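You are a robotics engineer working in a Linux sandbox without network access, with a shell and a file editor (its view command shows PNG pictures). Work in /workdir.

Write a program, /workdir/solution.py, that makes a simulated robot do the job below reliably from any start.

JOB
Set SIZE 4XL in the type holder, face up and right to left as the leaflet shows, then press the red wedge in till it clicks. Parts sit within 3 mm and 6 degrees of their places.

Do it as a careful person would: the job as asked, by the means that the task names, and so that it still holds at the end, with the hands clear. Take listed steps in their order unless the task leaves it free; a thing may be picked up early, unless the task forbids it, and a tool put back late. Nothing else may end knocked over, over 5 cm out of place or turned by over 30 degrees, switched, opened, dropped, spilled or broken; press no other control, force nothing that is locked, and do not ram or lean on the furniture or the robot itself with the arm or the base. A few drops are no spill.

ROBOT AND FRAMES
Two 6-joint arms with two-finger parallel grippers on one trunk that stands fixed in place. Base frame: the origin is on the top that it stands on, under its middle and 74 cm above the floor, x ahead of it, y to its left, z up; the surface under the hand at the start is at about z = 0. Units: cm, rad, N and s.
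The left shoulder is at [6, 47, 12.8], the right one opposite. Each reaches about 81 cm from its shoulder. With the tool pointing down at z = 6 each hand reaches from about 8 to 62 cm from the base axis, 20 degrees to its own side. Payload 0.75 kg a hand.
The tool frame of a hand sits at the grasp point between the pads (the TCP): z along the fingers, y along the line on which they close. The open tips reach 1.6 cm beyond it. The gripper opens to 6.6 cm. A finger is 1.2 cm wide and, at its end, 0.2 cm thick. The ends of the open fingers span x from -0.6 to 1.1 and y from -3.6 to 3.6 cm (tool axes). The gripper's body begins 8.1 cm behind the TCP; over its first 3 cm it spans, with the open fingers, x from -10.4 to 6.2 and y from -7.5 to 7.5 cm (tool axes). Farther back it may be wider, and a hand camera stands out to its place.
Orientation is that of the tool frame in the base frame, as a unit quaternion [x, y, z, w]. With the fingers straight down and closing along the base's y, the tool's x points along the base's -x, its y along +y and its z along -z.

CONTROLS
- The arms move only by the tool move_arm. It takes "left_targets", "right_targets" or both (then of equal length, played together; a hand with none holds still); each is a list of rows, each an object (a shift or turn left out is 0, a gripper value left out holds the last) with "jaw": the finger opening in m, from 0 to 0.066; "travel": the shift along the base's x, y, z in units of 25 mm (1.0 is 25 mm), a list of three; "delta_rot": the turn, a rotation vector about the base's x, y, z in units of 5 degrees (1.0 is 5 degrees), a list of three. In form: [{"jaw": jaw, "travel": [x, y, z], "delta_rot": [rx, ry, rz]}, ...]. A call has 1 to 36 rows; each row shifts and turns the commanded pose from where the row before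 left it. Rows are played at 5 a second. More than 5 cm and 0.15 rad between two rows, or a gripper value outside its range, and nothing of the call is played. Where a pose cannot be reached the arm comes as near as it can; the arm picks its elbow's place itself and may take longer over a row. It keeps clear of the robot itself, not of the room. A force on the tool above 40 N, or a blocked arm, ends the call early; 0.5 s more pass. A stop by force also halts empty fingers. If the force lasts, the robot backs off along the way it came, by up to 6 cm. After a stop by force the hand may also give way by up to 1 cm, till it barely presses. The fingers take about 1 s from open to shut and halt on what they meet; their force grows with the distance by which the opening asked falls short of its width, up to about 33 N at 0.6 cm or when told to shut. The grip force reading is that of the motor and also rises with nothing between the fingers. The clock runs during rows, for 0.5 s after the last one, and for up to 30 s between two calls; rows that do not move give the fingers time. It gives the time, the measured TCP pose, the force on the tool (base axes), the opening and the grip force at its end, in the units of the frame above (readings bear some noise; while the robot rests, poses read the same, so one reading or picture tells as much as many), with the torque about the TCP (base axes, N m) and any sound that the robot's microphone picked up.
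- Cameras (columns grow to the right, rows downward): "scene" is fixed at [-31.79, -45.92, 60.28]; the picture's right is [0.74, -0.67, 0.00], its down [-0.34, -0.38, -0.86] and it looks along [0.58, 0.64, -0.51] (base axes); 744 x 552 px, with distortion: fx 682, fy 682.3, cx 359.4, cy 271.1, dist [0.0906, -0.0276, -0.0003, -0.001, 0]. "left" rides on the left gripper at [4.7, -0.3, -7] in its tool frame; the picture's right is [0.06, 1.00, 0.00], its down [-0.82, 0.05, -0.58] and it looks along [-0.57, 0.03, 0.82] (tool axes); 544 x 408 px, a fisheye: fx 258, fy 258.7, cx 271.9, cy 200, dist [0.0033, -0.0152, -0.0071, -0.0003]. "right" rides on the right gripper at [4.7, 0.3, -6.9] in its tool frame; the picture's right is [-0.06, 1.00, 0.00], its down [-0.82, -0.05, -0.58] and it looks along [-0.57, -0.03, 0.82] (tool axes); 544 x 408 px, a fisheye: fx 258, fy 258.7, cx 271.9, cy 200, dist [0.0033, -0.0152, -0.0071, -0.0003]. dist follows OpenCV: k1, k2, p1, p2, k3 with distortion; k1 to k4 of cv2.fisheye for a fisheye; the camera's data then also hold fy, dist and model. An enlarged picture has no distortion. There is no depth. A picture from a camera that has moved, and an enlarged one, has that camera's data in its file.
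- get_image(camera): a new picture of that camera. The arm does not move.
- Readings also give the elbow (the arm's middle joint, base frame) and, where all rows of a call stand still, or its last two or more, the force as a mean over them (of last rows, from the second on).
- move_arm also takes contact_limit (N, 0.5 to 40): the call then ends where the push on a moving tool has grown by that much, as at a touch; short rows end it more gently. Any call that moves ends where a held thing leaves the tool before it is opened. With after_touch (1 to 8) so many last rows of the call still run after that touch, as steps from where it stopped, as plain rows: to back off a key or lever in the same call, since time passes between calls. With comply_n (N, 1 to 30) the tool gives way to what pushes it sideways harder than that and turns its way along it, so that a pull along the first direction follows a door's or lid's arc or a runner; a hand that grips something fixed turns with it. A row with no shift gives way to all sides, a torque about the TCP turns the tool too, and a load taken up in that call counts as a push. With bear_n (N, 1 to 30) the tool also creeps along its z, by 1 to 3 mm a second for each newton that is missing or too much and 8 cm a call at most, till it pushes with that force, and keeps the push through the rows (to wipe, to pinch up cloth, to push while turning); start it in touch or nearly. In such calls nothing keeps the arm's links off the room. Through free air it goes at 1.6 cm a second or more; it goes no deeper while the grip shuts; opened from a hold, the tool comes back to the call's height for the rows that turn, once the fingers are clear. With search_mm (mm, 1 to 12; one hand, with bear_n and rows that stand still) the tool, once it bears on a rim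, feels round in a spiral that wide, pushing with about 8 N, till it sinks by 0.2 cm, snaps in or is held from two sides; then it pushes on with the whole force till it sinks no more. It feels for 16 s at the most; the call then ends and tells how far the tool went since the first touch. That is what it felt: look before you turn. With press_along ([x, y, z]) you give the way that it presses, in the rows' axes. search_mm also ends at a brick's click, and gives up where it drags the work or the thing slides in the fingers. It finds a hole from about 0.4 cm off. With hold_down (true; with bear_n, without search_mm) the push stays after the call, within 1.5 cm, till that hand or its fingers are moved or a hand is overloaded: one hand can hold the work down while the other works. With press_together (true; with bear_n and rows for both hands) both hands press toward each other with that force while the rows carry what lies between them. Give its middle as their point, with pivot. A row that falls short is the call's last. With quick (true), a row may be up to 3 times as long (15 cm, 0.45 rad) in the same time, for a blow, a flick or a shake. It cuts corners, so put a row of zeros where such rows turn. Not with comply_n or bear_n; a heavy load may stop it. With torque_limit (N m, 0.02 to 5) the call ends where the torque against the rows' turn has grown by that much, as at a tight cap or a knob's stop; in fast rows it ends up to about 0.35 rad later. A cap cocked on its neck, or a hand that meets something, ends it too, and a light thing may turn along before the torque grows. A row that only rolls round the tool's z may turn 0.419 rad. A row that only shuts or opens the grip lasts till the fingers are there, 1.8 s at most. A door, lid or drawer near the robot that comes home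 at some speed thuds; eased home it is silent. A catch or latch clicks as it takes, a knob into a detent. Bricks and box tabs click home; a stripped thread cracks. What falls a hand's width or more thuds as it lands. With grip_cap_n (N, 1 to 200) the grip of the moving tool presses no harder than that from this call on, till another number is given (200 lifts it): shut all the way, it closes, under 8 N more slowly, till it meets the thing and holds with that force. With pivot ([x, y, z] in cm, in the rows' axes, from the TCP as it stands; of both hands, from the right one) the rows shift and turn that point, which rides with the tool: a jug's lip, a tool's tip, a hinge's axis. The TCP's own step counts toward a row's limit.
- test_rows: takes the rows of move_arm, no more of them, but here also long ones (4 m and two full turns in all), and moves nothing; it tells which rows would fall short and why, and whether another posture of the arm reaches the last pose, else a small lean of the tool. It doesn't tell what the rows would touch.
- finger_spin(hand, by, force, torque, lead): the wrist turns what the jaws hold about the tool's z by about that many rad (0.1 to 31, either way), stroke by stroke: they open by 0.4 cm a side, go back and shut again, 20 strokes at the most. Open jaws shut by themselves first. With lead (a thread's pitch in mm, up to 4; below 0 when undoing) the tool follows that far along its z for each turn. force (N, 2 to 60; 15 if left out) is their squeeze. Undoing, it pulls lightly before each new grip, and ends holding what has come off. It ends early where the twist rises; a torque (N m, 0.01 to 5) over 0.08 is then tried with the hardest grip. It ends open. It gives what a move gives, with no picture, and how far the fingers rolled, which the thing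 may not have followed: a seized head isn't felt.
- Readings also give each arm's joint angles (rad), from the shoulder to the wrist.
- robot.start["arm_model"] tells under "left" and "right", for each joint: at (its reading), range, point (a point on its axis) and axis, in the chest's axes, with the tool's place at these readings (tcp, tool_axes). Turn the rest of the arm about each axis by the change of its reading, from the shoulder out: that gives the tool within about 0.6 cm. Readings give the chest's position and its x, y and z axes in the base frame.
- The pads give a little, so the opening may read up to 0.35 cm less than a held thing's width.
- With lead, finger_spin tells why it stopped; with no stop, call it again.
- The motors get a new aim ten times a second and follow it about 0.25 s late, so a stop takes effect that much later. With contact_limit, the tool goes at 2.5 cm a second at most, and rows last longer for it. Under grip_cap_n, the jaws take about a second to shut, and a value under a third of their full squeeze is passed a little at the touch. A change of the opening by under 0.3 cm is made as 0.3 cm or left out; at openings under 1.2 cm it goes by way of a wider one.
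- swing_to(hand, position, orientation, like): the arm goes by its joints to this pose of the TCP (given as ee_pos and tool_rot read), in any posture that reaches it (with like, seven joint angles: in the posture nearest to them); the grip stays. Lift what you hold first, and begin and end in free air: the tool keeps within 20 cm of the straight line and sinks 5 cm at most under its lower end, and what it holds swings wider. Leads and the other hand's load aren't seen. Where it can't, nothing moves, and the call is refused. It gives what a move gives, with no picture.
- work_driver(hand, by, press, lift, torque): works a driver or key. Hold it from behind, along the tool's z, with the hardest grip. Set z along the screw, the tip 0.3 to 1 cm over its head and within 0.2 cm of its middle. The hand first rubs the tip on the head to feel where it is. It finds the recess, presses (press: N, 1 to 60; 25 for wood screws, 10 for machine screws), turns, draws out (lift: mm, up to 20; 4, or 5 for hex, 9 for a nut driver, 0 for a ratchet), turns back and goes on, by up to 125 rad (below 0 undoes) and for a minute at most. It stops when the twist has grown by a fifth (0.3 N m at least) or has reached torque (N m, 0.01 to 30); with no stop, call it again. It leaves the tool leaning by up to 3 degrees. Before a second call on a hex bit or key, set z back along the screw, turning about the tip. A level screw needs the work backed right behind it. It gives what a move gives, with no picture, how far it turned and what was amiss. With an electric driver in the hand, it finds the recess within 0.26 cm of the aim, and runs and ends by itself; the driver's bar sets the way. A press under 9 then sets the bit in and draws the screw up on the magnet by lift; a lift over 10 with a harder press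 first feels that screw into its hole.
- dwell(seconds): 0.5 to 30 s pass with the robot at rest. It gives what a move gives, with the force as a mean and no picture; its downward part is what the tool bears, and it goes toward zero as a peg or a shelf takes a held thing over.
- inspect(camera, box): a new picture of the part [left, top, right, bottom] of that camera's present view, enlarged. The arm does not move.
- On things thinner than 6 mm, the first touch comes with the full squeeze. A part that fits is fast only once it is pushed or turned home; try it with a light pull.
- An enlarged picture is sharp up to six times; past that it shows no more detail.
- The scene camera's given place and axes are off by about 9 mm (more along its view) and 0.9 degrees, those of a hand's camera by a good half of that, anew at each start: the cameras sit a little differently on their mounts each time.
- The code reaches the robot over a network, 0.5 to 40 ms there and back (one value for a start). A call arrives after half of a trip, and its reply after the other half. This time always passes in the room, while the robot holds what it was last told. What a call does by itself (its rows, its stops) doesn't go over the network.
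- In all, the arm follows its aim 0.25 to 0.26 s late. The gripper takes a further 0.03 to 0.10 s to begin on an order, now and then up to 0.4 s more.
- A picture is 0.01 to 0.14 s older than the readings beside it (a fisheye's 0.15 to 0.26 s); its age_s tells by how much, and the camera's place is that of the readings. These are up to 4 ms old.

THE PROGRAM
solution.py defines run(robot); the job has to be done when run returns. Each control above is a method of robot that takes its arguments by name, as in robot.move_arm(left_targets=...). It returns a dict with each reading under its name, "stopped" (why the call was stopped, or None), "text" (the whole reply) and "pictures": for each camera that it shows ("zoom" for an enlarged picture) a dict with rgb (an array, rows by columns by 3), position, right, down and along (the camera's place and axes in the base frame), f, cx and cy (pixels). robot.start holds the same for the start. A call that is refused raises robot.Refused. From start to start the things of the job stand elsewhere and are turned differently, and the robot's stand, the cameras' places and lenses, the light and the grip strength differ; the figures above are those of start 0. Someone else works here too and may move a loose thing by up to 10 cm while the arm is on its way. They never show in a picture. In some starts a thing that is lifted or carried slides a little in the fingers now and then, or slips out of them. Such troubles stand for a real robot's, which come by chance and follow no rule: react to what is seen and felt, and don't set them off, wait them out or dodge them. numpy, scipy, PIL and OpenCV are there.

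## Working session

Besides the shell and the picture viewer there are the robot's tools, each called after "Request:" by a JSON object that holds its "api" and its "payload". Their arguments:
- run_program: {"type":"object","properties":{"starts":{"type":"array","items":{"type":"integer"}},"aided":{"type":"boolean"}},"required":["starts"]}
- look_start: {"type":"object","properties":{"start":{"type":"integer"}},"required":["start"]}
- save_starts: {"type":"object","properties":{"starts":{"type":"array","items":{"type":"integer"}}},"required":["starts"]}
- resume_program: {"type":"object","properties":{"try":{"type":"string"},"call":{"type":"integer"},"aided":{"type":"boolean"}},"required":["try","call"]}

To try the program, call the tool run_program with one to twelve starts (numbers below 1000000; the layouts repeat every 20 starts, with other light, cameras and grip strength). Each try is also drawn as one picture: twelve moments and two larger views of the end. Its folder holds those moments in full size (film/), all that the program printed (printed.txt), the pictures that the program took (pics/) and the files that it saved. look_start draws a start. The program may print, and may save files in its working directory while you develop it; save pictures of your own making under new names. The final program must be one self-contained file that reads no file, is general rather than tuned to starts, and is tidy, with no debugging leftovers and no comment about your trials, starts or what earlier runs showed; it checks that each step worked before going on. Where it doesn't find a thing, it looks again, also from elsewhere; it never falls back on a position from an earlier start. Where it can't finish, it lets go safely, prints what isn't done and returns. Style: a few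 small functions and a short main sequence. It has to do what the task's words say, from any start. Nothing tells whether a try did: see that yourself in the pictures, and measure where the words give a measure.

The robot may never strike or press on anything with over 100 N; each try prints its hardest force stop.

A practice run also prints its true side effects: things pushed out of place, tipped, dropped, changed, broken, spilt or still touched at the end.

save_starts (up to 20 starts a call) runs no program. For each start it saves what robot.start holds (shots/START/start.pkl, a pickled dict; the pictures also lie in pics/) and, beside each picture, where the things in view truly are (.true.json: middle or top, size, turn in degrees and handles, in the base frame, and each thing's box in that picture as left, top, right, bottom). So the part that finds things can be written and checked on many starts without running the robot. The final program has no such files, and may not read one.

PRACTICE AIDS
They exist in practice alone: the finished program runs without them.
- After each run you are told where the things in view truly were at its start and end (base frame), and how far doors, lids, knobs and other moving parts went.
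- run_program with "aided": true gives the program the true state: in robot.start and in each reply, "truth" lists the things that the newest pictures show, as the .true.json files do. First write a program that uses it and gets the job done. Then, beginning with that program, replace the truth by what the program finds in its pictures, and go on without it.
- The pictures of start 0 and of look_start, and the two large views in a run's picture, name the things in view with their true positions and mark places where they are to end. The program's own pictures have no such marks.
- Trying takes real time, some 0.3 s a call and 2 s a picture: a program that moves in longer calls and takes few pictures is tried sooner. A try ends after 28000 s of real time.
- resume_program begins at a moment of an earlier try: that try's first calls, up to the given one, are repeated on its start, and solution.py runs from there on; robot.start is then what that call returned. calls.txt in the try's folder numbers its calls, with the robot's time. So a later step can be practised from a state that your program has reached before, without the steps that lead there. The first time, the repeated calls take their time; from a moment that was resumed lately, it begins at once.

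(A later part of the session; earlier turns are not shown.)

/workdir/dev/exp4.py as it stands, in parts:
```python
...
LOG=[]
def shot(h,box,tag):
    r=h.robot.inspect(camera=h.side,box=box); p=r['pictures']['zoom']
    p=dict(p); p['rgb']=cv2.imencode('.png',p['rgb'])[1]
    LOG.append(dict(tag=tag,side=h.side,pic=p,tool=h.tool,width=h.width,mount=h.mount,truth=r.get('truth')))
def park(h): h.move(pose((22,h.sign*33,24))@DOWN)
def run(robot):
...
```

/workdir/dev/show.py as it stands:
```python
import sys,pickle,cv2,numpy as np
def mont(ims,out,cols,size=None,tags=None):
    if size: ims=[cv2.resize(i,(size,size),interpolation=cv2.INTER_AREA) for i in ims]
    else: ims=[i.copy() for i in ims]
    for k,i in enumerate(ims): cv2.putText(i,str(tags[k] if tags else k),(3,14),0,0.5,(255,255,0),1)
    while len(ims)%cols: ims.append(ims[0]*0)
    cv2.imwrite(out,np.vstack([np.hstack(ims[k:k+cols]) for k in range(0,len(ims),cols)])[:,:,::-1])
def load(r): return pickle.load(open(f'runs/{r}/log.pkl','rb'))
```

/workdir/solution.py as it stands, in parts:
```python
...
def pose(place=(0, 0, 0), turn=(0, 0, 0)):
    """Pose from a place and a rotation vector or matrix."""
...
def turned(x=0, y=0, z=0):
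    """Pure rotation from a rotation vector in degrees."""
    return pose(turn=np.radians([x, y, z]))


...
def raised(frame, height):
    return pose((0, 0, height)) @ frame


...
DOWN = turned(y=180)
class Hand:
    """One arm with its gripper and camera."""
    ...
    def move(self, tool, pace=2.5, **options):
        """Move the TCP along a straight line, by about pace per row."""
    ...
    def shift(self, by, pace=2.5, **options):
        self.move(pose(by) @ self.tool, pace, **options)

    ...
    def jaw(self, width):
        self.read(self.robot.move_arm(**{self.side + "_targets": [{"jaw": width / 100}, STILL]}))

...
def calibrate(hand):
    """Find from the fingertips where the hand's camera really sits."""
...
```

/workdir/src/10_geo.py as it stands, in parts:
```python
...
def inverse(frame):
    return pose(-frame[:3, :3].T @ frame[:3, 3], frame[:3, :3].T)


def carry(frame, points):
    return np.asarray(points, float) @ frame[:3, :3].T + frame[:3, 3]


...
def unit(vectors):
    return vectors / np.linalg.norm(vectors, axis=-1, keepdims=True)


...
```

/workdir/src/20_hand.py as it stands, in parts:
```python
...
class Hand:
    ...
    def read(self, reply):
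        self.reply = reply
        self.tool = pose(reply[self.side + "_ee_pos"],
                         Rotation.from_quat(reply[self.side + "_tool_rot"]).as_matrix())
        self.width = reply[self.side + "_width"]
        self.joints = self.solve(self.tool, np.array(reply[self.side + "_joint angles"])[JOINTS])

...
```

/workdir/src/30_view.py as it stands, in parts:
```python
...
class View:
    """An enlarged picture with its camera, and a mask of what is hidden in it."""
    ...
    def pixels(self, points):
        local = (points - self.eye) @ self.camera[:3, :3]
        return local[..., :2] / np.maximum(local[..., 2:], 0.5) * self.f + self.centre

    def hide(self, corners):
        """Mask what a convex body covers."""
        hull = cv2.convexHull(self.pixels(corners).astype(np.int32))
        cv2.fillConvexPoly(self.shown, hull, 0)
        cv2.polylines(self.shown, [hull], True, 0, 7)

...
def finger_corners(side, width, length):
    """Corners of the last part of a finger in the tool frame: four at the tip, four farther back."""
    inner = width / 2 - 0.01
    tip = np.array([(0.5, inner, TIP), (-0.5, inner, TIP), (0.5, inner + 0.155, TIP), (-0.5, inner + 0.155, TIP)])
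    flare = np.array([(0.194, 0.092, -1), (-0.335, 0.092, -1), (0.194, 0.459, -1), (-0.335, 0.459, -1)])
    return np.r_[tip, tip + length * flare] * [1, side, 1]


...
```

Request:
{"api": "run_program", "payload": {"starts": [5,8,15,6,13,16,18], "aided": true}}

```text
start 5: the program ran to its end; ended at 93 s after 78 calls; force stops 0; side effects: none; picture: runs/012_start5/film.png
truly, at the start (base frame, cm): letter s type middle [37.0, -34.2, 1.2], turned -56.0 degrees; letter i type middle [30.4, 6.4, 1.2], turned 95.0 degrees; letter z type middle [15.3, -12.0, 1.2], turned -131.0 degrees; letter e type middle [33.0, 22.1, 1.2], turned 122.0 degrees; blank type middle [30.2, 18.1, 0.5], turned -159.0 degrees; figure four type middle [35.0, -29.2, 1.2], turned -108.0 degrees; letter x type middle [21.8, 26.5, 1.2], turned 43.0 degrees; letter l type middle [22.9, -27.2, 1.2], turned -156.0 degrees; locking wedge middle [20.8, 2.6, 2.0], turned 81.0 degrees; type leaflet middle [48.3, 4.6, 13.3], turned -92.0 degrees; type stick middle [25.9, 15.6, 0.9], turned -73.0 degrees; letter t type middle [27.5, -23.3, 2.4], turned -90.0 degrees; letter m type middle [18.0, 15.5, 2.4], turned -90.0 degrees; sample label middle [34.0, -6.0, 0.1], turned -87.0 degrees; type stick middle [18.0, 15.5, 0.9], turned -90.0 degrees; type stick middle [27.5, -27.5, 0.9], turned -90.0 degrees
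truly, at the end (base frame, cm): letter s type middle [37.0, -34.2, 1.2], turned -56.0 degrees; letter i type middle [30.4, 6.4, 1.2], turned 95.0 degrees; letter z type middle [15.3, -12.0, 1.2], turned -131.0 degrees; letter e type middle [33.0, 22.1, 1.2], turned 122.0 degrees; blank type middle [30.2, 18.1, 0.5], turned -159.0 degrees; figure four type middle [35.0, -29.2, 1.2], turned -108.0 degrees; letter x type middle [21.8, 26.5, 1.2], turned 43.0 degrees; letter l type middle [22.9, -27.2, 1.2], turned -156.0 degrees; locking wedge middle [20.8, 2.6, 2.0], turned 81.0 degrees; letter t type middle [27.5, -23.3, 2.4], turned -90.0 degrees; type stick middle [27.5, -27.5, 0.9], turned -90.0 degrees; type stick middle [14.7, -19.8, 0.9], turned -81.0 degrees; letter m type middle [18.0, 15.5, 2.4], turned -90.0 degrees; type stick middle [18.0, 15.5, 0.9], turned -90.0 degrees; lower die middle [27.0, -55.3, 3.7], turned -90.0 degrees; type stick middle [25.9, 15.6, 0.9], turned -73.0 degrees
left 0.96 [ 0.17  0.07 -0.34] right 0.99 [-0.45 -0.17  0.56]

start 8: the program ran to its end; ended at 91 s after 78 calls; force stops 0; side effects: none; picture: runs/012_start8/film.png
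truly, at the start (base frame, cm): letter s type middle [32.8, -23.5, 1.2], turned -141.0 degrees; letter i type middle [32.8, 19.4, 0.9], turned -98.0 degrees; letter z type middle [28.8, -3.8, 1.2], turned -74.0 degrees; letter e type middle [33.3, 37.2, 1.2], turned -116.0 degrees; blank type middle [32.8, 31.8, 1.0], turned 141.0 degrees; figure four type middle [35.4, -17.6, 2.4], turned 91.0 degrees; letter x type middle [20.2, 28.6, 1.2], turned 9.0 degrees; letter l type middle [21.1, -12.3, 1.2], turned 142.0 degrees; locking wedge middle [27.0, 19.6, 2.0], turned -34.0 degrees; letter t type middle [36.7, -8.3, 2.4], turned -98.0 degrees; type stick middle [36.1, -12.4, 0.9], turned -98.0 degrees; type stick middle [28.0, -12.5, 0.9], turned -90.0 degrees; sample label middle [44.0, 9.0, 0.1], turned -87.0 degrees; type stick middle [37.5, 30.5, 0.9], turned -90.0 degrees; type leaflet middle [60.9, 10.8, 13.3], turned -94.0 degrees; letter m type middle [19.6, 20.7, 2.4], turned -112.0 degrees
truly, at the end (base frame, cm): letter s type middle [32.8, -23.5, 1.2], turned -141.0 degrees; letter i type middle [32.8, 19.4, 0.9], turned -98.0 degrees; letter z type middle [28.8, -3.8, 1.2], turned -74.0 degrees; letter e type middle [33.3, 37.2, 1.2], turned -116.0 degrees; blank type middle [32.8, 31.8, 1.0], turned 141.0 degrees; figure four type middle [35.4, -17.6, 2.4], turned 91.0 degrees; letter x type middle [20.2, 28.6, 1.2], turned 9.0 degrees; letter l type middle [21.1, -12.3, 1.2], turned 142.0 degrees; locking wedge middle [27.0, 19.6, 2.0], turned -34.0 degrees; letter m type middle [19.6, 20.7, 2.4], turned -112.0 degrees; press ram middle [37.0, -44.8, 5.8], turned -90.0 degrees; lower die middle [37.0, -40.3, 3.7], turned -90.0 degrees; type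 stick middle [19.6, 20.7, 0.9], turned -112.0 degrees; edge guide middle [27.2, -43.0, 1.0], turned 0.0 degrees; type stick middle [37.5, 30.5, 0.9], turned -90.0 degrees; thumb nut middle [27.0, -50.5, 1.2], turned -90.0 degrees
left 1.0 [-0.54  0.37  0.42] right 0.98 [-1.03  0.34 -0.15]

start 15: the program ran to its end; ended at 95 s after 78 calls; force stops 0; side effects: none; picture: runs/012_start15/film.png
truly, at the start (base frame, cm): letter s type middle [22.6, -27.7, 1.2], turned 59.0 degrees; letter i type middle [32.8, 18.6, 1.2], turned -115.0 degrees; letter z type middle [16.7, -13.5, 1.2], turned -13.0 degrees; letter e type middle [20.6, 32.2, 1.2], turned -172.0 degrees; blank type middle [31.4, 23.5, 1.0], turned -16.0 degrees; figure four type middle [36.0, -19.9, 1.2], turned -106.0 degrees; letter x type middle [10.5, 27.8, 1.2], turned 156.0 degrees; letter l type middle [6.2, -17.9, 2.5], turned 97.0 degrees; locking wedge middle [9.5, 11.8, 2.0], turned 64.0 degrees; letter t type middle [27.5, -18.3, 2.4], turned -90.0 degrees; type leaflet middle [48.5, 8.2, 13.3], turned -90.0 degrees; sample label middle [34.0, -1.0, 0.1], turned -87.0 degrees; type stick middle [27.5, 20.5, 0.9], turned -90.0 degrees; type stick middle [27.5, -22.5, 0.9], turned -90.0 degrees; letter m type middle [11.2, 22.0, 2.4], turned -117.0 degrees; type stick middle [7.0, -15.9, 0.9], turned -112.0 degrees
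truly, at the end (base frame, cm): letter s type middle [22.6, -27.7, 1.2], turned 59.0 degrees; letter i type middle [32.8, 18.6, 1.2], turned -115.0 degrees; letter z type middle [16.7, -13.5, 1.2], turned -13.0 degrees; letter e type middle [20.6, 32.2, 1.2], turned -172.0 degrees; blank type middle [31.4, 23.5, 1.0], turned -16.0 degrees; figure four type middle [36.0, -19.9, 1.2], turned -106.0 degrees; letter x type middle [10.5, 27.8, 1.2], turned 156.0 degrees; letter l type middle [6.2, -17.9, 2.5], turned 97.0 degrees; locking wedge middle [9.5, 11.8, 2.0], turned 64.0 degrees; type stick middle [27.5, -22.5, 0.9], turned -90.0 degrees; lower die middle [27.0, -50.3, 3.7], turned -90.0 degrees; letter m type middle [11.2, 22.0, 2.4], turned -117.0 degrees; letter t type middle [27.5, -18.3, 2.4], turned -90.0 degrees; type stick middle [27.5, 20.5, 0.9], turned -90.0 degrees; press ram middle [27.0, -54.8, 5.8], turned -90.0 degrees; type stick middle [11.2, 22.0, 0.9], turned -117.0 degrees
left 0.89 [-0.53  0.1  -0.04] right 0.97 [ 0.41  0.14 -0.65]

start 6: the program ran to its end; ended at 96 s after 74 calls; force stops 0; side effects: none; picture: runs/012_start6/film.png
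truly, at the start (base frame, cm): letter s type middle [41.6, -34.1, 1.2], turned -4.0 degrees; letter i type middle [40.7, 8.3, 1.2], turned -126.0 degrees; letter z type middle [28.0, -13.9, 1.2], turned 15.0 degrees; letter e type middle [41.2, 25.6, 1.2], turned 16.0 degrees; blank type middle [42.0, 19.1, 1.0], turned 178.0 degrees; figure four type middle [46.6, -22.8, 1.2], turned 83.0 degrees; letter x type middle [31.9, 28.5, 1.2], turned 107.0 degrees; letter l type middle [31.9, -27.9, 1.2], turned -65.0 degrees; locking wedge middle [16.4, 6.8, 2.0], turned -14.0 degrees; letter m type middle [28.0, 20.5, 2.4], turned -90.0 degrees; type stick middle [28.0, 20.5, 0.9], turned -90.0 degrees; type stick middle [37.5, 20.5, 0.9], turned -90.0 degrees; letter t type middle [37.5, -18.3, 2.4], turned -90.0 degrees; type stick middle [28.0, -22.5, 0.9], turned -90.0 degrees; type stick middle [37.5, -22.5, 0.9], turned -90.0 degrees; sample label middle [44.0, -1.0, 0.1], turned -87.0 degrees
truly, at the end (base frame, cm): letter s type middle [41.6, -34.1, 1.2], turned -4.0 degrees; letter i type middle [40.7, 8.3, 1.2], turned -126.0 degrees; letter z type middle [28.0, -13.9, 1.2], turned 15.0 degrees; letter e type middle [41.2, 25.6, 1.2], turned 16.0 degrees; blank type middle [42.0, 19.1, 1.0], turned 178.0 degrees; figure four type middle [46.6, -22.8, 1.2], turned 83.0 degrees; letter x type middle [31.9, 28.5, 1.2], turned 107.0 degrees; letter l type middle [31.9, -27.9, 1.2], turned -65.0 degrees; locking wedge middle [16.4, 6.8, 2.0], turned -14.0 degrees; type stick middle [28.0, -22.5, 0.9], turned -90.0 degrees; letter m type middle [28.0, 20.5, 2.4], turned -90.0 degrees; type stick middle [28.0, 20.5, 0.9], turned -90.0 degrees; type stick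 middle [37.5, -22.5, 0.9], turned -90.0 degrees; letter t type middle [37.5, -18.3, 2.4], turned -90.0 degrees; type stick middle [37.5, 20.5, 0.9], turned -90.0 degrees; edge guide middle [27.2, -53.0, 1.0], turned 0.0 degrees
left 1.0 [ 0.09  0.06 -0.06] right 0.96 [-0.98  0.11  1.21] none figure four type

start 13: the program ran to its end; ended at 97 s after 78 calls; force stops 0; side effects: none; picture: runs/012_start13/film.png
truly, at the start (base frame, cm): letter s type middle [21.7, -32.4, 1.2], turned 73.0 degrees; letter i type middle [29.2, 12.9, 1.2], turned 78.0 degrees; letter z type middle [11.8, -16.4, 1.2], turned 35.0 degrees; letter e type middle [31.8, 25.4, 1.2], turned 70.0 degrees; blank type middle [34.5, 20.0, 1.0], turned 19.0 degrees; figure four type middle [22.9, -25.2, 1.2], turned -12.0 degrees; letter x type middle [18.7, 31.0, 1.2], turned -28.0 degrees; letter l type middle [7.8, -20.1, 1.2], turned 148.0 degrees; locking wedge middle [12.0, 1.3, 2.0], turned -172.0 degrees; type leaflet middle [50.4, 6.6, 13.3], turned -97.0 degrees; letter t type middle [27.5, -18.3, 2.4], turned -90.0 degrees; sample label middle [34.0, -1.0, 0.1], turned -87.0 degrees; type stick middle [28.3, 24.2, 0.9], turned -103.0 degrees; type stick middle [27.5, -22.5, 0.9], turned -90.0 degrees; letter m type middle [18.0, 20.5, 2.4], turned -90.0 degrees; type stick middle [18.0, 20.5, 0.9], turned -90.0 degrees
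truly, at the end (base frame, cm): letter s type middle [21.7, -32.4, 1.2], turned 73.0 degrees; letter i type middle [29.2, 12.9, 1.2], turned 78.0 degrees; letter z type middle [11.8, -16.4, 1.2], turned 35.0 degrees; letter e type middle [31.8, 25.4, 1.2], turned 70.0 degrees; blank type middle [34.5, 20.0, 1.0], turned 19.0 degrees; figure four type middle [22.9, -25.2, 1.2], turned -12.0 degrees; letter x type middle [18.7, 31.0, 1.2], turned -28.0 degrees; letter l type middle [7.8, -20.1, 1.2], turned 148.0 degrees; locking wedge middle [12.0, 1.3, 2.0], turned -172.0 degrees; type stick middle [18.0, -22.5, 0.9], turned -90.0 degrees; type stick middle [27.5, -22.5, 0.9], turned -90.0 degrees; type stick middle [28.3, 24.2, 0.9], turned -103.0 degrees; letter m type middle [18.0, 20.5, 2.4], turned -90.0 degrees; letter t type middle [27.5, -18.3, 2.4], turned -90.0 degrees; lower die middle [27.0, -50.3, 3.7], turned -90.0 degrees; type stick middle [18.0, 20.5, 0.9], turned -90.0 degrees
left 0.89 [ 0.29  0.03 -0.48] right 0.98 [-0.45 -0.26  0.41]

start 16: the program ran to its end; ended at 92 s after 78 calls; force stops 0; side effects: none; picture: runs/012_start16/film.png
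truly, at the start (base frame, cm): letter s type middle [28.8, -30.2, 1.2], turned 31.0 degrees; letter i type middle [34.5, 10.9, 1.2], turned 93.0 degrees; letter z type middle [14.9, -11.1, 1.2], turned 48.0 degrees; letter e type middle [28.1, 30.7, 1.2], turned -113.0 degrees; blank type middle [23.0, 19.9, 1.0], turned 83.0 degrees; figure four type middle [32.2, -22.2, 1.2], turned 173.0 degrees; letter x type middle [17.7, 28.6, 1.2], turned -13.0 degrees; letter l type middle [11.5, -25.0, 1.2], turned 110.0 degrees; locking wedge middle [14.9, 2.1, 2.0], turned -60.0 degrees; type leaflet middle [48.7, -9.9, 13.3], turned -92.0 degrees; letter t type middle [27.5, -18.3, 2.4], turned -90.0 degrees; sample label middle [34.0, -1.0, 0.1], turned -87.0 degrees; type stick middle [32.3, 17.6, 0.9], turned -100.0 degrees; type stick middle [27.5, -22.5, 0.9], turned -90.0 degrees; letter m type middle [18.0, 20.5, 2.4], turned -90.0 degrees; type stick middle [18.0, 20.5, 0.9], turned -90.0 degrees
truly, at the end (base frame, cm): letter s type middle [28.8, -30.2, 1.2], turned 31.0 degrees; letter i type middle [34.5, 10.9, 1.2], turned 93.0 degrees; letter z type middle [14.9, -11.1, 1.2], turned 48.0 degrees; letter e type middle [28.1, 30.7, 1.2], turned -113.0 degrees; blank type middle [23.0, 19.9, 1.0], turned 83.0 degrees; figure four type middle [32.2, -22.2, 1.2], turned 173.0 degrees; letter x type middle [17.7, 28.6, 1.2], turned -13.0 degrees; letter l type middle [11.5, -25.0, 1.2], turned 110.0 degrees; locking wedge middle [14.9, 2.1, 2.0], turned -60.0 degrees; type stick middle [18.0, -22.5, 0.9], turned -90.0 degrees; letter m type middle [18.0, 20.5, 2.4], turned -90.0 degrees; type stick middle [27.5, -22.5, 0.9], turned -90.0 degrees; lower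 die middle [27.0, -50.3, 3.7], turned -90.0 degrees; letter t type middle [27.5, -18.3, 2.4], turned -90.0 degrees; type stick middle [18.0, 20.5, 0.9], turned -90.0 degrees; press ram middle [27.0, -54.8, 5.8], turned -90.0 degrees
left 0.99 [-0.45  0.1  -0.25] right 0.61 [-0.24  0.46  0.54]

start 18: the program ran to its end; ended at 92 s after 78 calls; force stops 0; side effects: none; picture: runs/012_start18/film.png
truly, at the start (base frame, cm): letter s type middle [28.8, -34.2, 1.2], turned 85.0 degrees; letter i type middle [32.7, 16.5, 1.2], turned 17.0 degrees; letter z type middle [16.1, -10.5, 1.2], turned -162.0 degrees; letter e type middle [33.9, 30.4, 1.2], turned 63.0 degrees; blank type middle [25.6, 23.7, 2.2], turned -92.0 degrees; figure four type middle [32.1, -22.9, 1.2], turned -63.0 degrees; letter x type middle [14.0, 30.0, 1.2], turned 54.0 degrees; letter l type middle [12.4, -21.0, 1.2], turned -173.0 degrees; locking wedge middle [8.4, 9.2, 2.0], turned -1.0 degrees; type leaflet middle [51.5, -10.5, 13.3], turned -89.0 degrees; type stick middle [25.6, 23.7, 0.9], turned -92.0 degrees; sample label middle [34.0, -1.0, 0.1], turned -87.0 degrees; letter m type middle [18.0, 20.5, 2.4], turned -90.0 degrees; letter t type middle [26.7, -22.7, 2.4], turned -94.0 degrees; type stick middle [18.0, 20.5, 0.9], turned -90.0 degrees; type stick middle [26.4, -26.9, 0.9], turned -94.0 degrees
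truly, at the end (base frame, cm): letter s type middle [28.8, -34.2, 1.2], turned 85.0 degrees; letter i type middle [32.7, 16.5, 1.2], turned 17.0 degrees; letter z type middle [16.1, -10.5, 1.2], turned -162.0 degrees; letter e type middle [33.9, 30.4, 1.2], turned 63.0 degrees; blank type middle [25.6, 23.7, 2.2], turned -92.0 degrees; figure four type middle [32.1, -22.9, 1.2], turned -63.0 degrees; letter x type middle [14.0, 30.0, 1.2], turned 54.0 degrees; letter l type middle [12.4, -21.0, 1.2], turned -173.0 degrees; locking wedge middle [8.4, 9.2, 2.0], turned -1.0 degrees; type stick middle [26.4, -26.9, 0.9], turned -94.0 degrees; letter t type middle [26.7, -22.7, 2.4], turned -94.0 degrees; type stick middle [18.0, -22.5, 0.9], turned -90.0 degrees; letter m type middle [18.0, 20.5, 2.4], turned -90.0 degrees; type stick middle [25.6, 23.7, 0.9], turned -92.0 degrees; lower die middle [27.0, -50.3, 3.7], turned -90.0 degrees; type stick middle [18.0, 20.5, 0.9], turned -90.0 degrees
left 1.0 [ 0.24  0.1  -0.08] right 0.86 [-0.76  0.29  0.27]
```

```bash
cd /workdir; cat > dev/lib.py <<'E'
import sys,pickle,glob,cv2,numpy as np,time
sys.path.insert(0,'/workdir/dev')
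from show import mont
np.set_printoptions(precision=2,suppress=True,linewidth=220)
exec(''.join(open(f).read() for f in sorted(glob.glob('/workdir/src/*.py'))))
NAME={'letter s type':'S','letter i type':'I','letter z type':'Z','letter e type':'E','figure four type':'4','letter x type':'X','letter l type':'L','letter t type':'T','letter m type':'M','blank type':'blank','locking wedge':'wedge'}
def load(r): return pickle.load(open(f'/workdir/runs/{r}/log.pkl','rb'))
def view(e):
    p=dict(e['pic']); p['rgb']=cv2.imdecode(p['rgb'],1)
    v=View(p,e['tool']@e['mount']@inverse(e['tool']))
    for s in(1,-1): v.hide(carry(e['tool'],finger_corners(s,e['width'],5)))
    return v
def draw(v,frame,edges,im=None,col=(255,0,255)):
    im=v.rgb.copy() if im is None else im
    for u in v.pixels(carry(frame,edges[:,0])):
        if np.abs(u).max()<5000: cv2.circle(im,tuple(np.rint(u*8).astype(int)),7,col,-1,cv2.LINE_AA,3)
    return im
E
cat > /tmp/a.py <<'E'
exec(open('/workdir/dev/lib.py').read())
L=load('011_start1'); ims=[]
for e in L:
    if e['tag']=='survey':
        v=view(e); ims.append((v.rgb*(0.6+0.4*v.shown[...,None])+(1-v.shown[...,None])*[40,0,40]).astype(np.uint8))
mont(ims,'dev/a.png',5,size=330)
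E
python /tmp/a.py
```

```text
(no output)
```

View /workdir/dev/a.png

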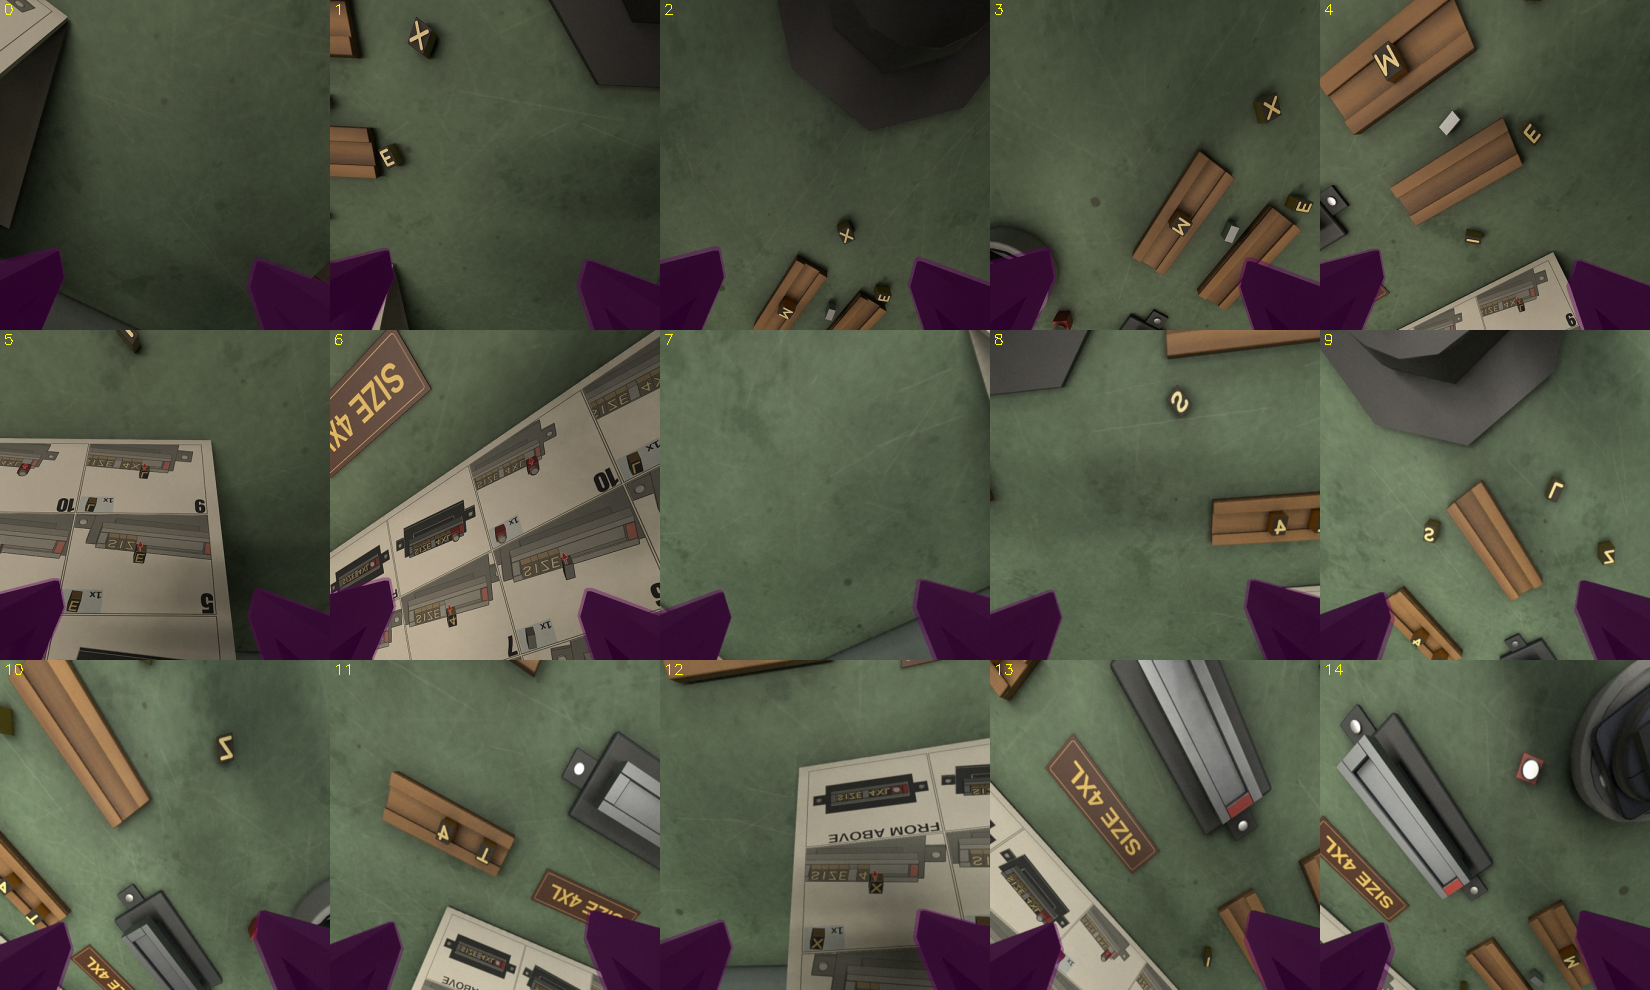

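```bash
cd /workdir; cat > /tmp/a.py <<'E'
exec(open('/workdir/dev/lib.py').read())
runs=['011_start1']+['012_start%d'%s for s in(5,8,15,6,13,16,18)]
ims=[];ims2=[]
def tints(v):
    r,g,b=cv2.split(v.logs); t=np.dstack([g-(r+b)/2,r-b,(r+g+b)/3])
    s=t[::4,::4].reshape(-1,3); m=(s[:,0]>.1)&(s[:,1]<.5)
    return t,np.median(s[m],axis=0)
for r in runs:
    L=load(r); T={}
    for e in L: T.update({t['name']:t for t in e['truth']})
    c=np.array(T['blank type']['centre'])
    es=sorted([e for e in L if e['tag']=='survey'],key=lambda e:np.linalg.norm(view(e).pixels(c)-272))[:3]
    for e in es:
        v=view(e); t,tb=tints(v); u=np.clip(v.pixels(c).astype(int),90,454); d=t-tb
        f=np.clip(np.dstack([128+d[...,1]*150,128+d[...,0]*400,128+d[...,2]*100]),0,255).astype(np.uint8)
        ims.append(np.hstack([v.rgb[u[1]-90:u[1]+90,u[0]-90:u[0]+90],f[u[1]-90:u[1]+90,u[0]-90:u[0]+90]]))
    print(r,tb)
mont(ims,'dev/a.png',4)
E
python /tmp/a.py
```

```text
011_start1 [0.15 0.13 4.43]
012_start5 [0.17 0.12 4.67]
012_start8 [0.15 0.15 4.76]
012_start15 [0.16 0.14 4.64]
012_start6 [0.15 0.   4.71]
012_start13 [0.15 0.11 4.64]
012_start16 [0.17 0.04 4.91]
012_start18 [ 0.14 -0.    4.85]
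```

View /workdir/dev/a.png

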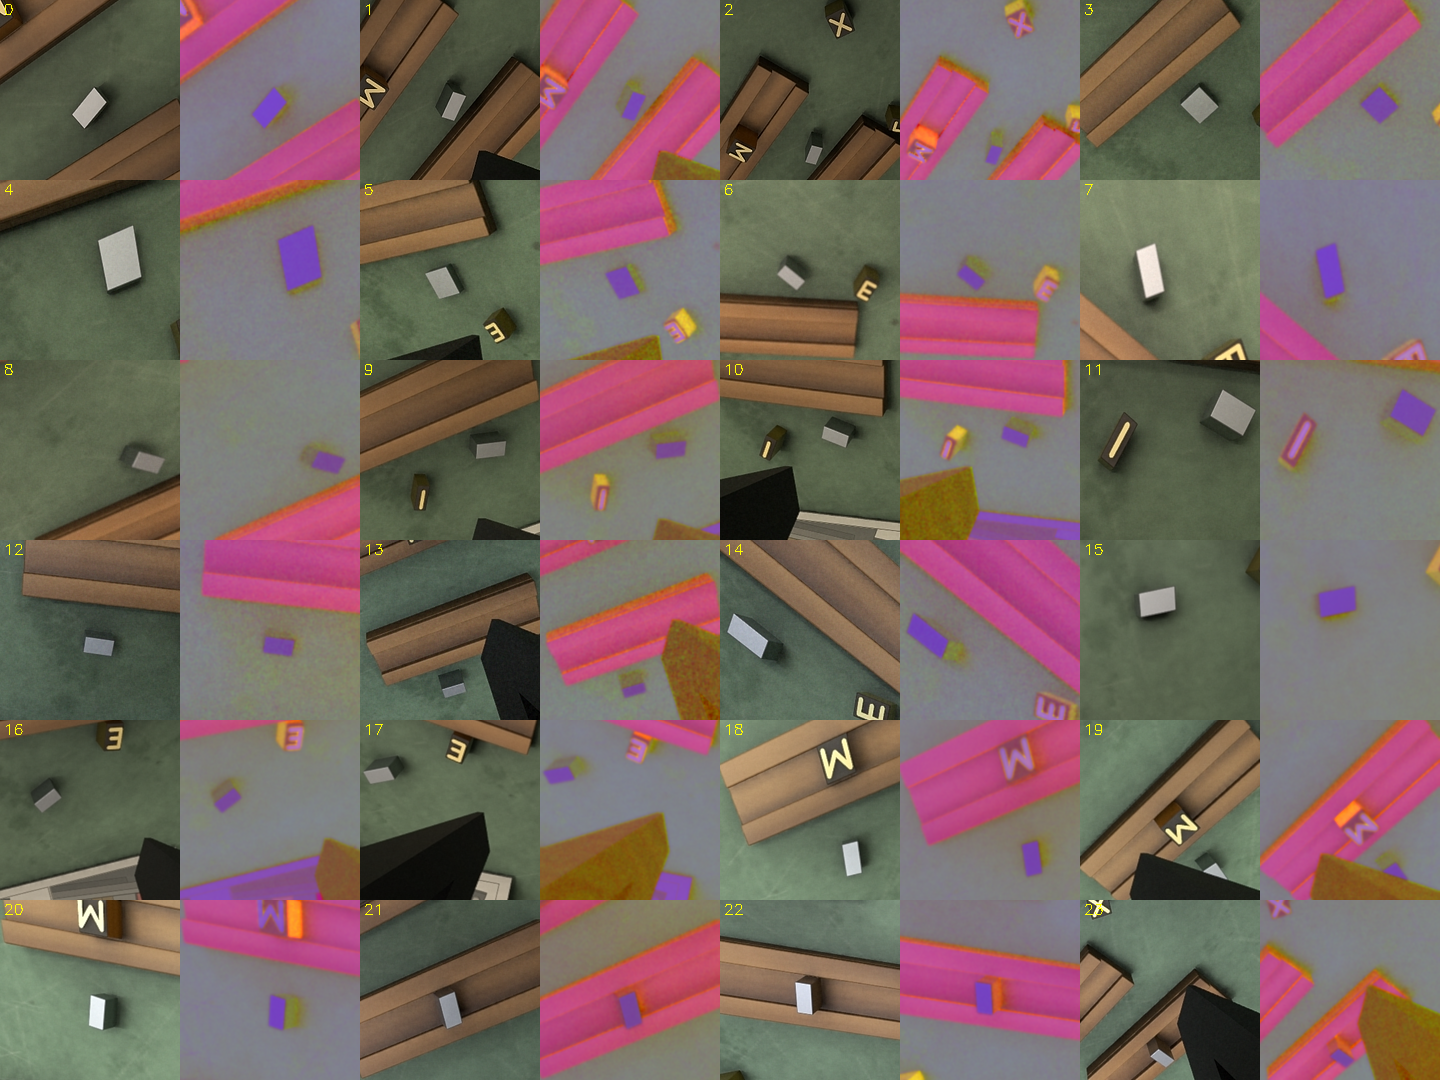

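```bash
cd /workdir; cat > /tmp/a.py <<'E'
exec(open('/workdir/dev/lib.py').read())
runs=['011_start1']+['012_start%d'%s for s in(5,8,15,6,13,16,18)]
ims=[];tags=[]
for r in runs:
    L=load(r); T={}
    for e in L: T.update({t['name']:t for t in e['truth']})
    c=np.array(T['locking wedge']['centre'])
    for e in L:
        if e['tag'] not in('survey','locking wedge'): continue
        v=view(e); u=v.pixels(c); d=unit(c-v.eye); 
        if (np.abs(u-272)<235).all() and (e['tag']!='survey' or d[2]>-.86):
            r_,g,b=cv2.split(v.logs); m=(g-(r_+b)/2<-.2); yy,xx=np.nonzero(m); k=np.hypot(xx-u[0],yy-u[1])<(70 if e['tag']=='survey' else 300)
            if k.sum()<50: continue
            u=np.array([xx[k].mean(),yy[k].mean()]); h=int(v.f*2.8/np.linalg.norm(c-v.eye))
            ims.append(cv2.resize(cv2.getRectSubPix(v.rgb,(2*h,2*h),tuple(u)),(270,270),interpolation=cv2.INTER_CUBIC)); tags.append('%s %d'%(r[4:],T['locking wedge']['yaw']))
mont(ims[:18],'dev/a.png',6,tags=tags)
E
python /tmp/a.py
```

```text
(no output)
```

View /workdir/dev/a.png

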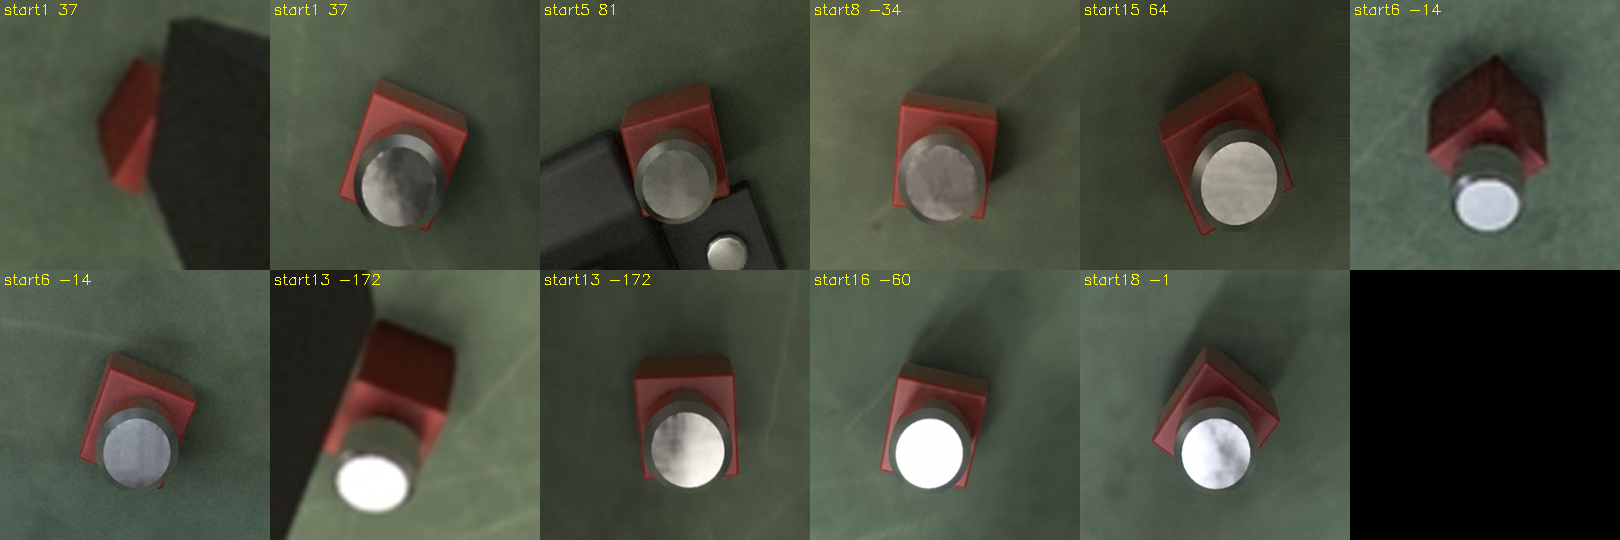

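```bash
cd /workdir; python - <<'E'
s=open('dev/exp4.py').read()
open('dev/shot.py','w').write(s[:s.index('def park')])
E
cat > dev/exp5.py <<'E'
def around(h,P,rad):
    cam=h.tool@h.mount@pose((4.7,-.3*h.sign,-7)); s=h.sign
    M=np.array([[0.06*s,1,0],[-0.82,0.05*s,-0.58],[-0.57,0.03*s,0.82]]).T
    v=carry(inverse(cam),P)@M; r=np.hypot(*v[:2]); u=np.array([272,200])+258*np.arctan2(r,v[2])*v[:2]/r; k=258*rad/np.linalg.norm(v)
    return [int(max(0,u[0]-k)),int(max(0,u[1]-k)),int(min(544,u[0]+k)),int(min(408,u[1]+k))]
def run(robot):
    L,R=Hand(robot,'left'),Hand(robot,'right'); R.move(pose((22,-33,24))@DOWN)
    calibrate(L); L.jaw(6.6); W=np.array([15.7,9.7,2])
    for a,d in((-132,9),(-110,5),(-87,9),(-87,3),(-42,7),(-42,2)):
        t=pose(W+[0,0,3.5 if d>4 else 5])@turned(z=a)@pose((-d,0,0))@DOWN
        L.move(raised(t,7)); L.move(t); shot(L,around(L,W,4),'locking wedge'); L.shift((0,0,7))
    L.move(pose((25,20,20))@DOWN)
    for y in(9,):
        L.move(pose((38,8,14))@turned(y=-15)@DOWN); shot(L,[72,0,472,400],'leaflet')
    L.move(pose((22,33,24))@DOWN); calibrate(R); R.jaw(6.6)
    R.move(pose((36,-2,12))@turned(y=-15)@DOWN); shot(R,[72,0,472,400],'leaflet')
    for y in (-4,2,8): shot(R,around(R,(48.5,y,4),5.5),'leaflet')
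    pickle.dump(LOG,open('log.pkl','wb'))
E
cat src/[1-5]*.py dev/shot.py dev/exp5.py > solution.py
```

```text
(no output)
```

Request:
{"api": "run_program", "payload": {"starts": [0]}}

```text
start 0: the program ran to its end; ended at 51 s after 40 calls; force stops 0; side effects: none; picture: runs/013_start0/film.png
truly, at the start (base frame, cm): letter s type middle [33.0, -24.3, 1.2], turned -104.0 degrees; letter i type middle [42.0, 26.6, 1.2], turned -101.0 degrees; letter z type middle [18.9, -9.3, 1.2], turned 29.0 degrees; letter e type middle [39.5, 36.1, 1.2], turned 9.0 degrees; blank type middle [39.4, 30.0, 1.0], turned 103.0 degrees; figure four type middle [37.5, -11.5, 1.2], turned 95.0 degrees; letter x type middle [17.9, 35.4, 2.4], turned -108.0 degrees; letter l type middle [28.7, -14.0, 1.2], turned -75.0 degrees; locking wedge middle [15.7, 9.7, 2.0], turned -42.0 degrees; letter t type middle [32.5, -8.3, 2.4], turned -90.0 degrees; type stick middle [32.5, -12.5, 0.9], turned -90.0 degrees; type stick middle [23.0, -12.5, 0.9], turned -90.0 degrees; type stick middle [32.5, 30.5, 0.9], turned -90.0 degrees; sample label middle [39.0, 9.0, 0.1], turned -87.0 degrees; letter m type middle [16.6, 31.4, 2.4], turned -108.0 degrees; type stick middle [16.6, 31.4, 0.9], turned -108.0 degrees
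truly, at the end (base frame, cm): letter s type middle [33.0, -24.3, 1.2], turned -104.0 degrees; letter i type middle [42.0, 26.6, 1.2], turned -101.0 degrees; letter z type middle [18.9, -9.3, 1.2], turned 29.0 degrees; letter e type middle [39.5, 36.1, 1.2], turned 9.0 degrees; blank type middle [39.4, 30.0, 1.0], turned 103.0 degrees; figure four type middle [37.5, -11.5, 1.2], turned 95.0 degrees; letter x type middle [17.9, 35.4, 2.4], turned -108.0 degrees; letter l type middle [28.7, -14.0, 1.2], turned -75.0 degrees; locking wedge middle [15.7, 9.7, 2.0], turned -42.0 degrees; letter t type middle [32.5, -8.3, 2.4], turned -90.0 degrees; type stick middle [32.5, -12.5, 0.9], turned -90.0 degrees; sample label middle [39.0, 9.0, 0.1], turned -87.0 degrees; type stick middle [23.0, -12.5, 0.9], turned -90.0 degrees; type leaflet middle [56.7, 10.0, 13.3], turned -89.0 degrees; letter m type middle [16.6, 31.4, 2.4], turned -108.0 degrees; type stick middle [16.6, 31.4, 0.9], turned -108.0 degrees
```

```bash
cd /workdir; cat > /tmp/a.py <<'E'
exec(open('/workdir/dev/lib.py').read())
L=load('013_start0'); mont([view(e).rgb for e in L],'dev/a.png',4,size=430)
E
python /tmp/a.py
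```

```text
(no output)
```

View /workdir/dev/a.png

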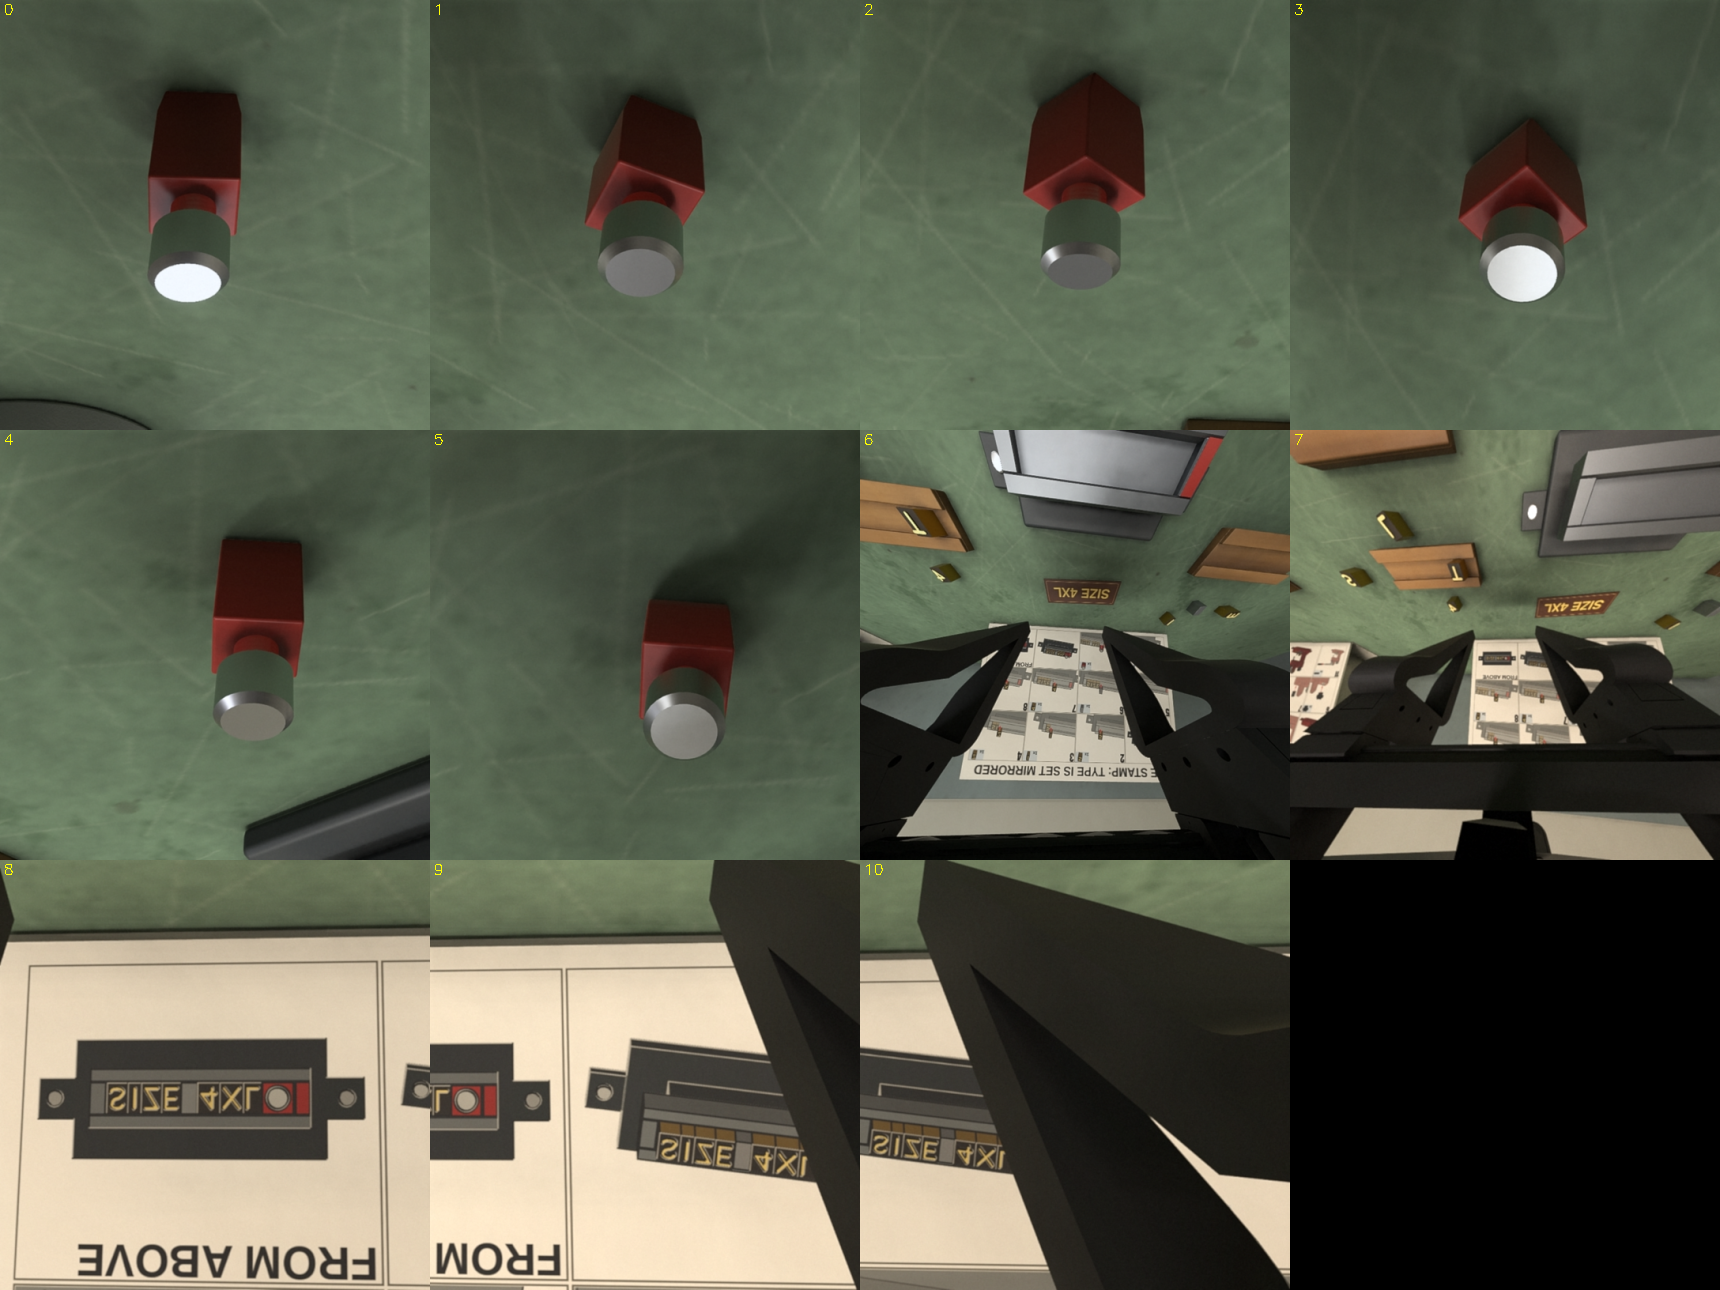

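```bash
cd /workdir; cat > /tmp/a.py <<'E'
exec(open('/workdir/dev/lib.py').read())
L=load('013_start0'); im=view(L[8]).rgb; k=544/430
src=np.float32([(77,1040-860),(327,1038-860),(327,1160-860),(73,1159-860)])*k
g=cv2.cvtColor(im,cv2.COLOR_RGB2GRAY); src=cv2.cornerSubPix(g,src[:,None].copy(),(6,6),(-1,-1),(3,40,.01))[:,0]
S=100; dst=np.float32([(-7.52,-3.44),(7.52,-3.44),(7.52,3.44),(-7.52,3.44)])*S+[800,250]
out=cv2.warpPerspective(im,cv2.getPerspectiveTransform(src,dst.astype(np.float32)),(1600,500),flags=cv2.INTER_CUBIC)
for x in np.arange(-7,7.1,.5): cv2.line(out,(int(800+x*S),100),(int(800+x*S),130+15*(x%1==0)),(0,255,255),1); cv2.putText(out,'%g'%x,(int(790+x*S),95),0,.4,(0,255,255))
w=np.hstack([cv2.resize(view(L[i]).rgb[80:420,120:420],None,fx=16/9,fy=16/9,interpolation=cv2.INTER_CUBIC) for i in(0,1,2)]); w=(255*(w/255.)**.6).astype(np.uint8)
cv2.imwrite('dev/a.png',np.vstack([out,cv2.resize(w,(1600,w.shape[0]))])[:,:,::-1])
E
python /tmp/a.py
```

```text
(no output)
```

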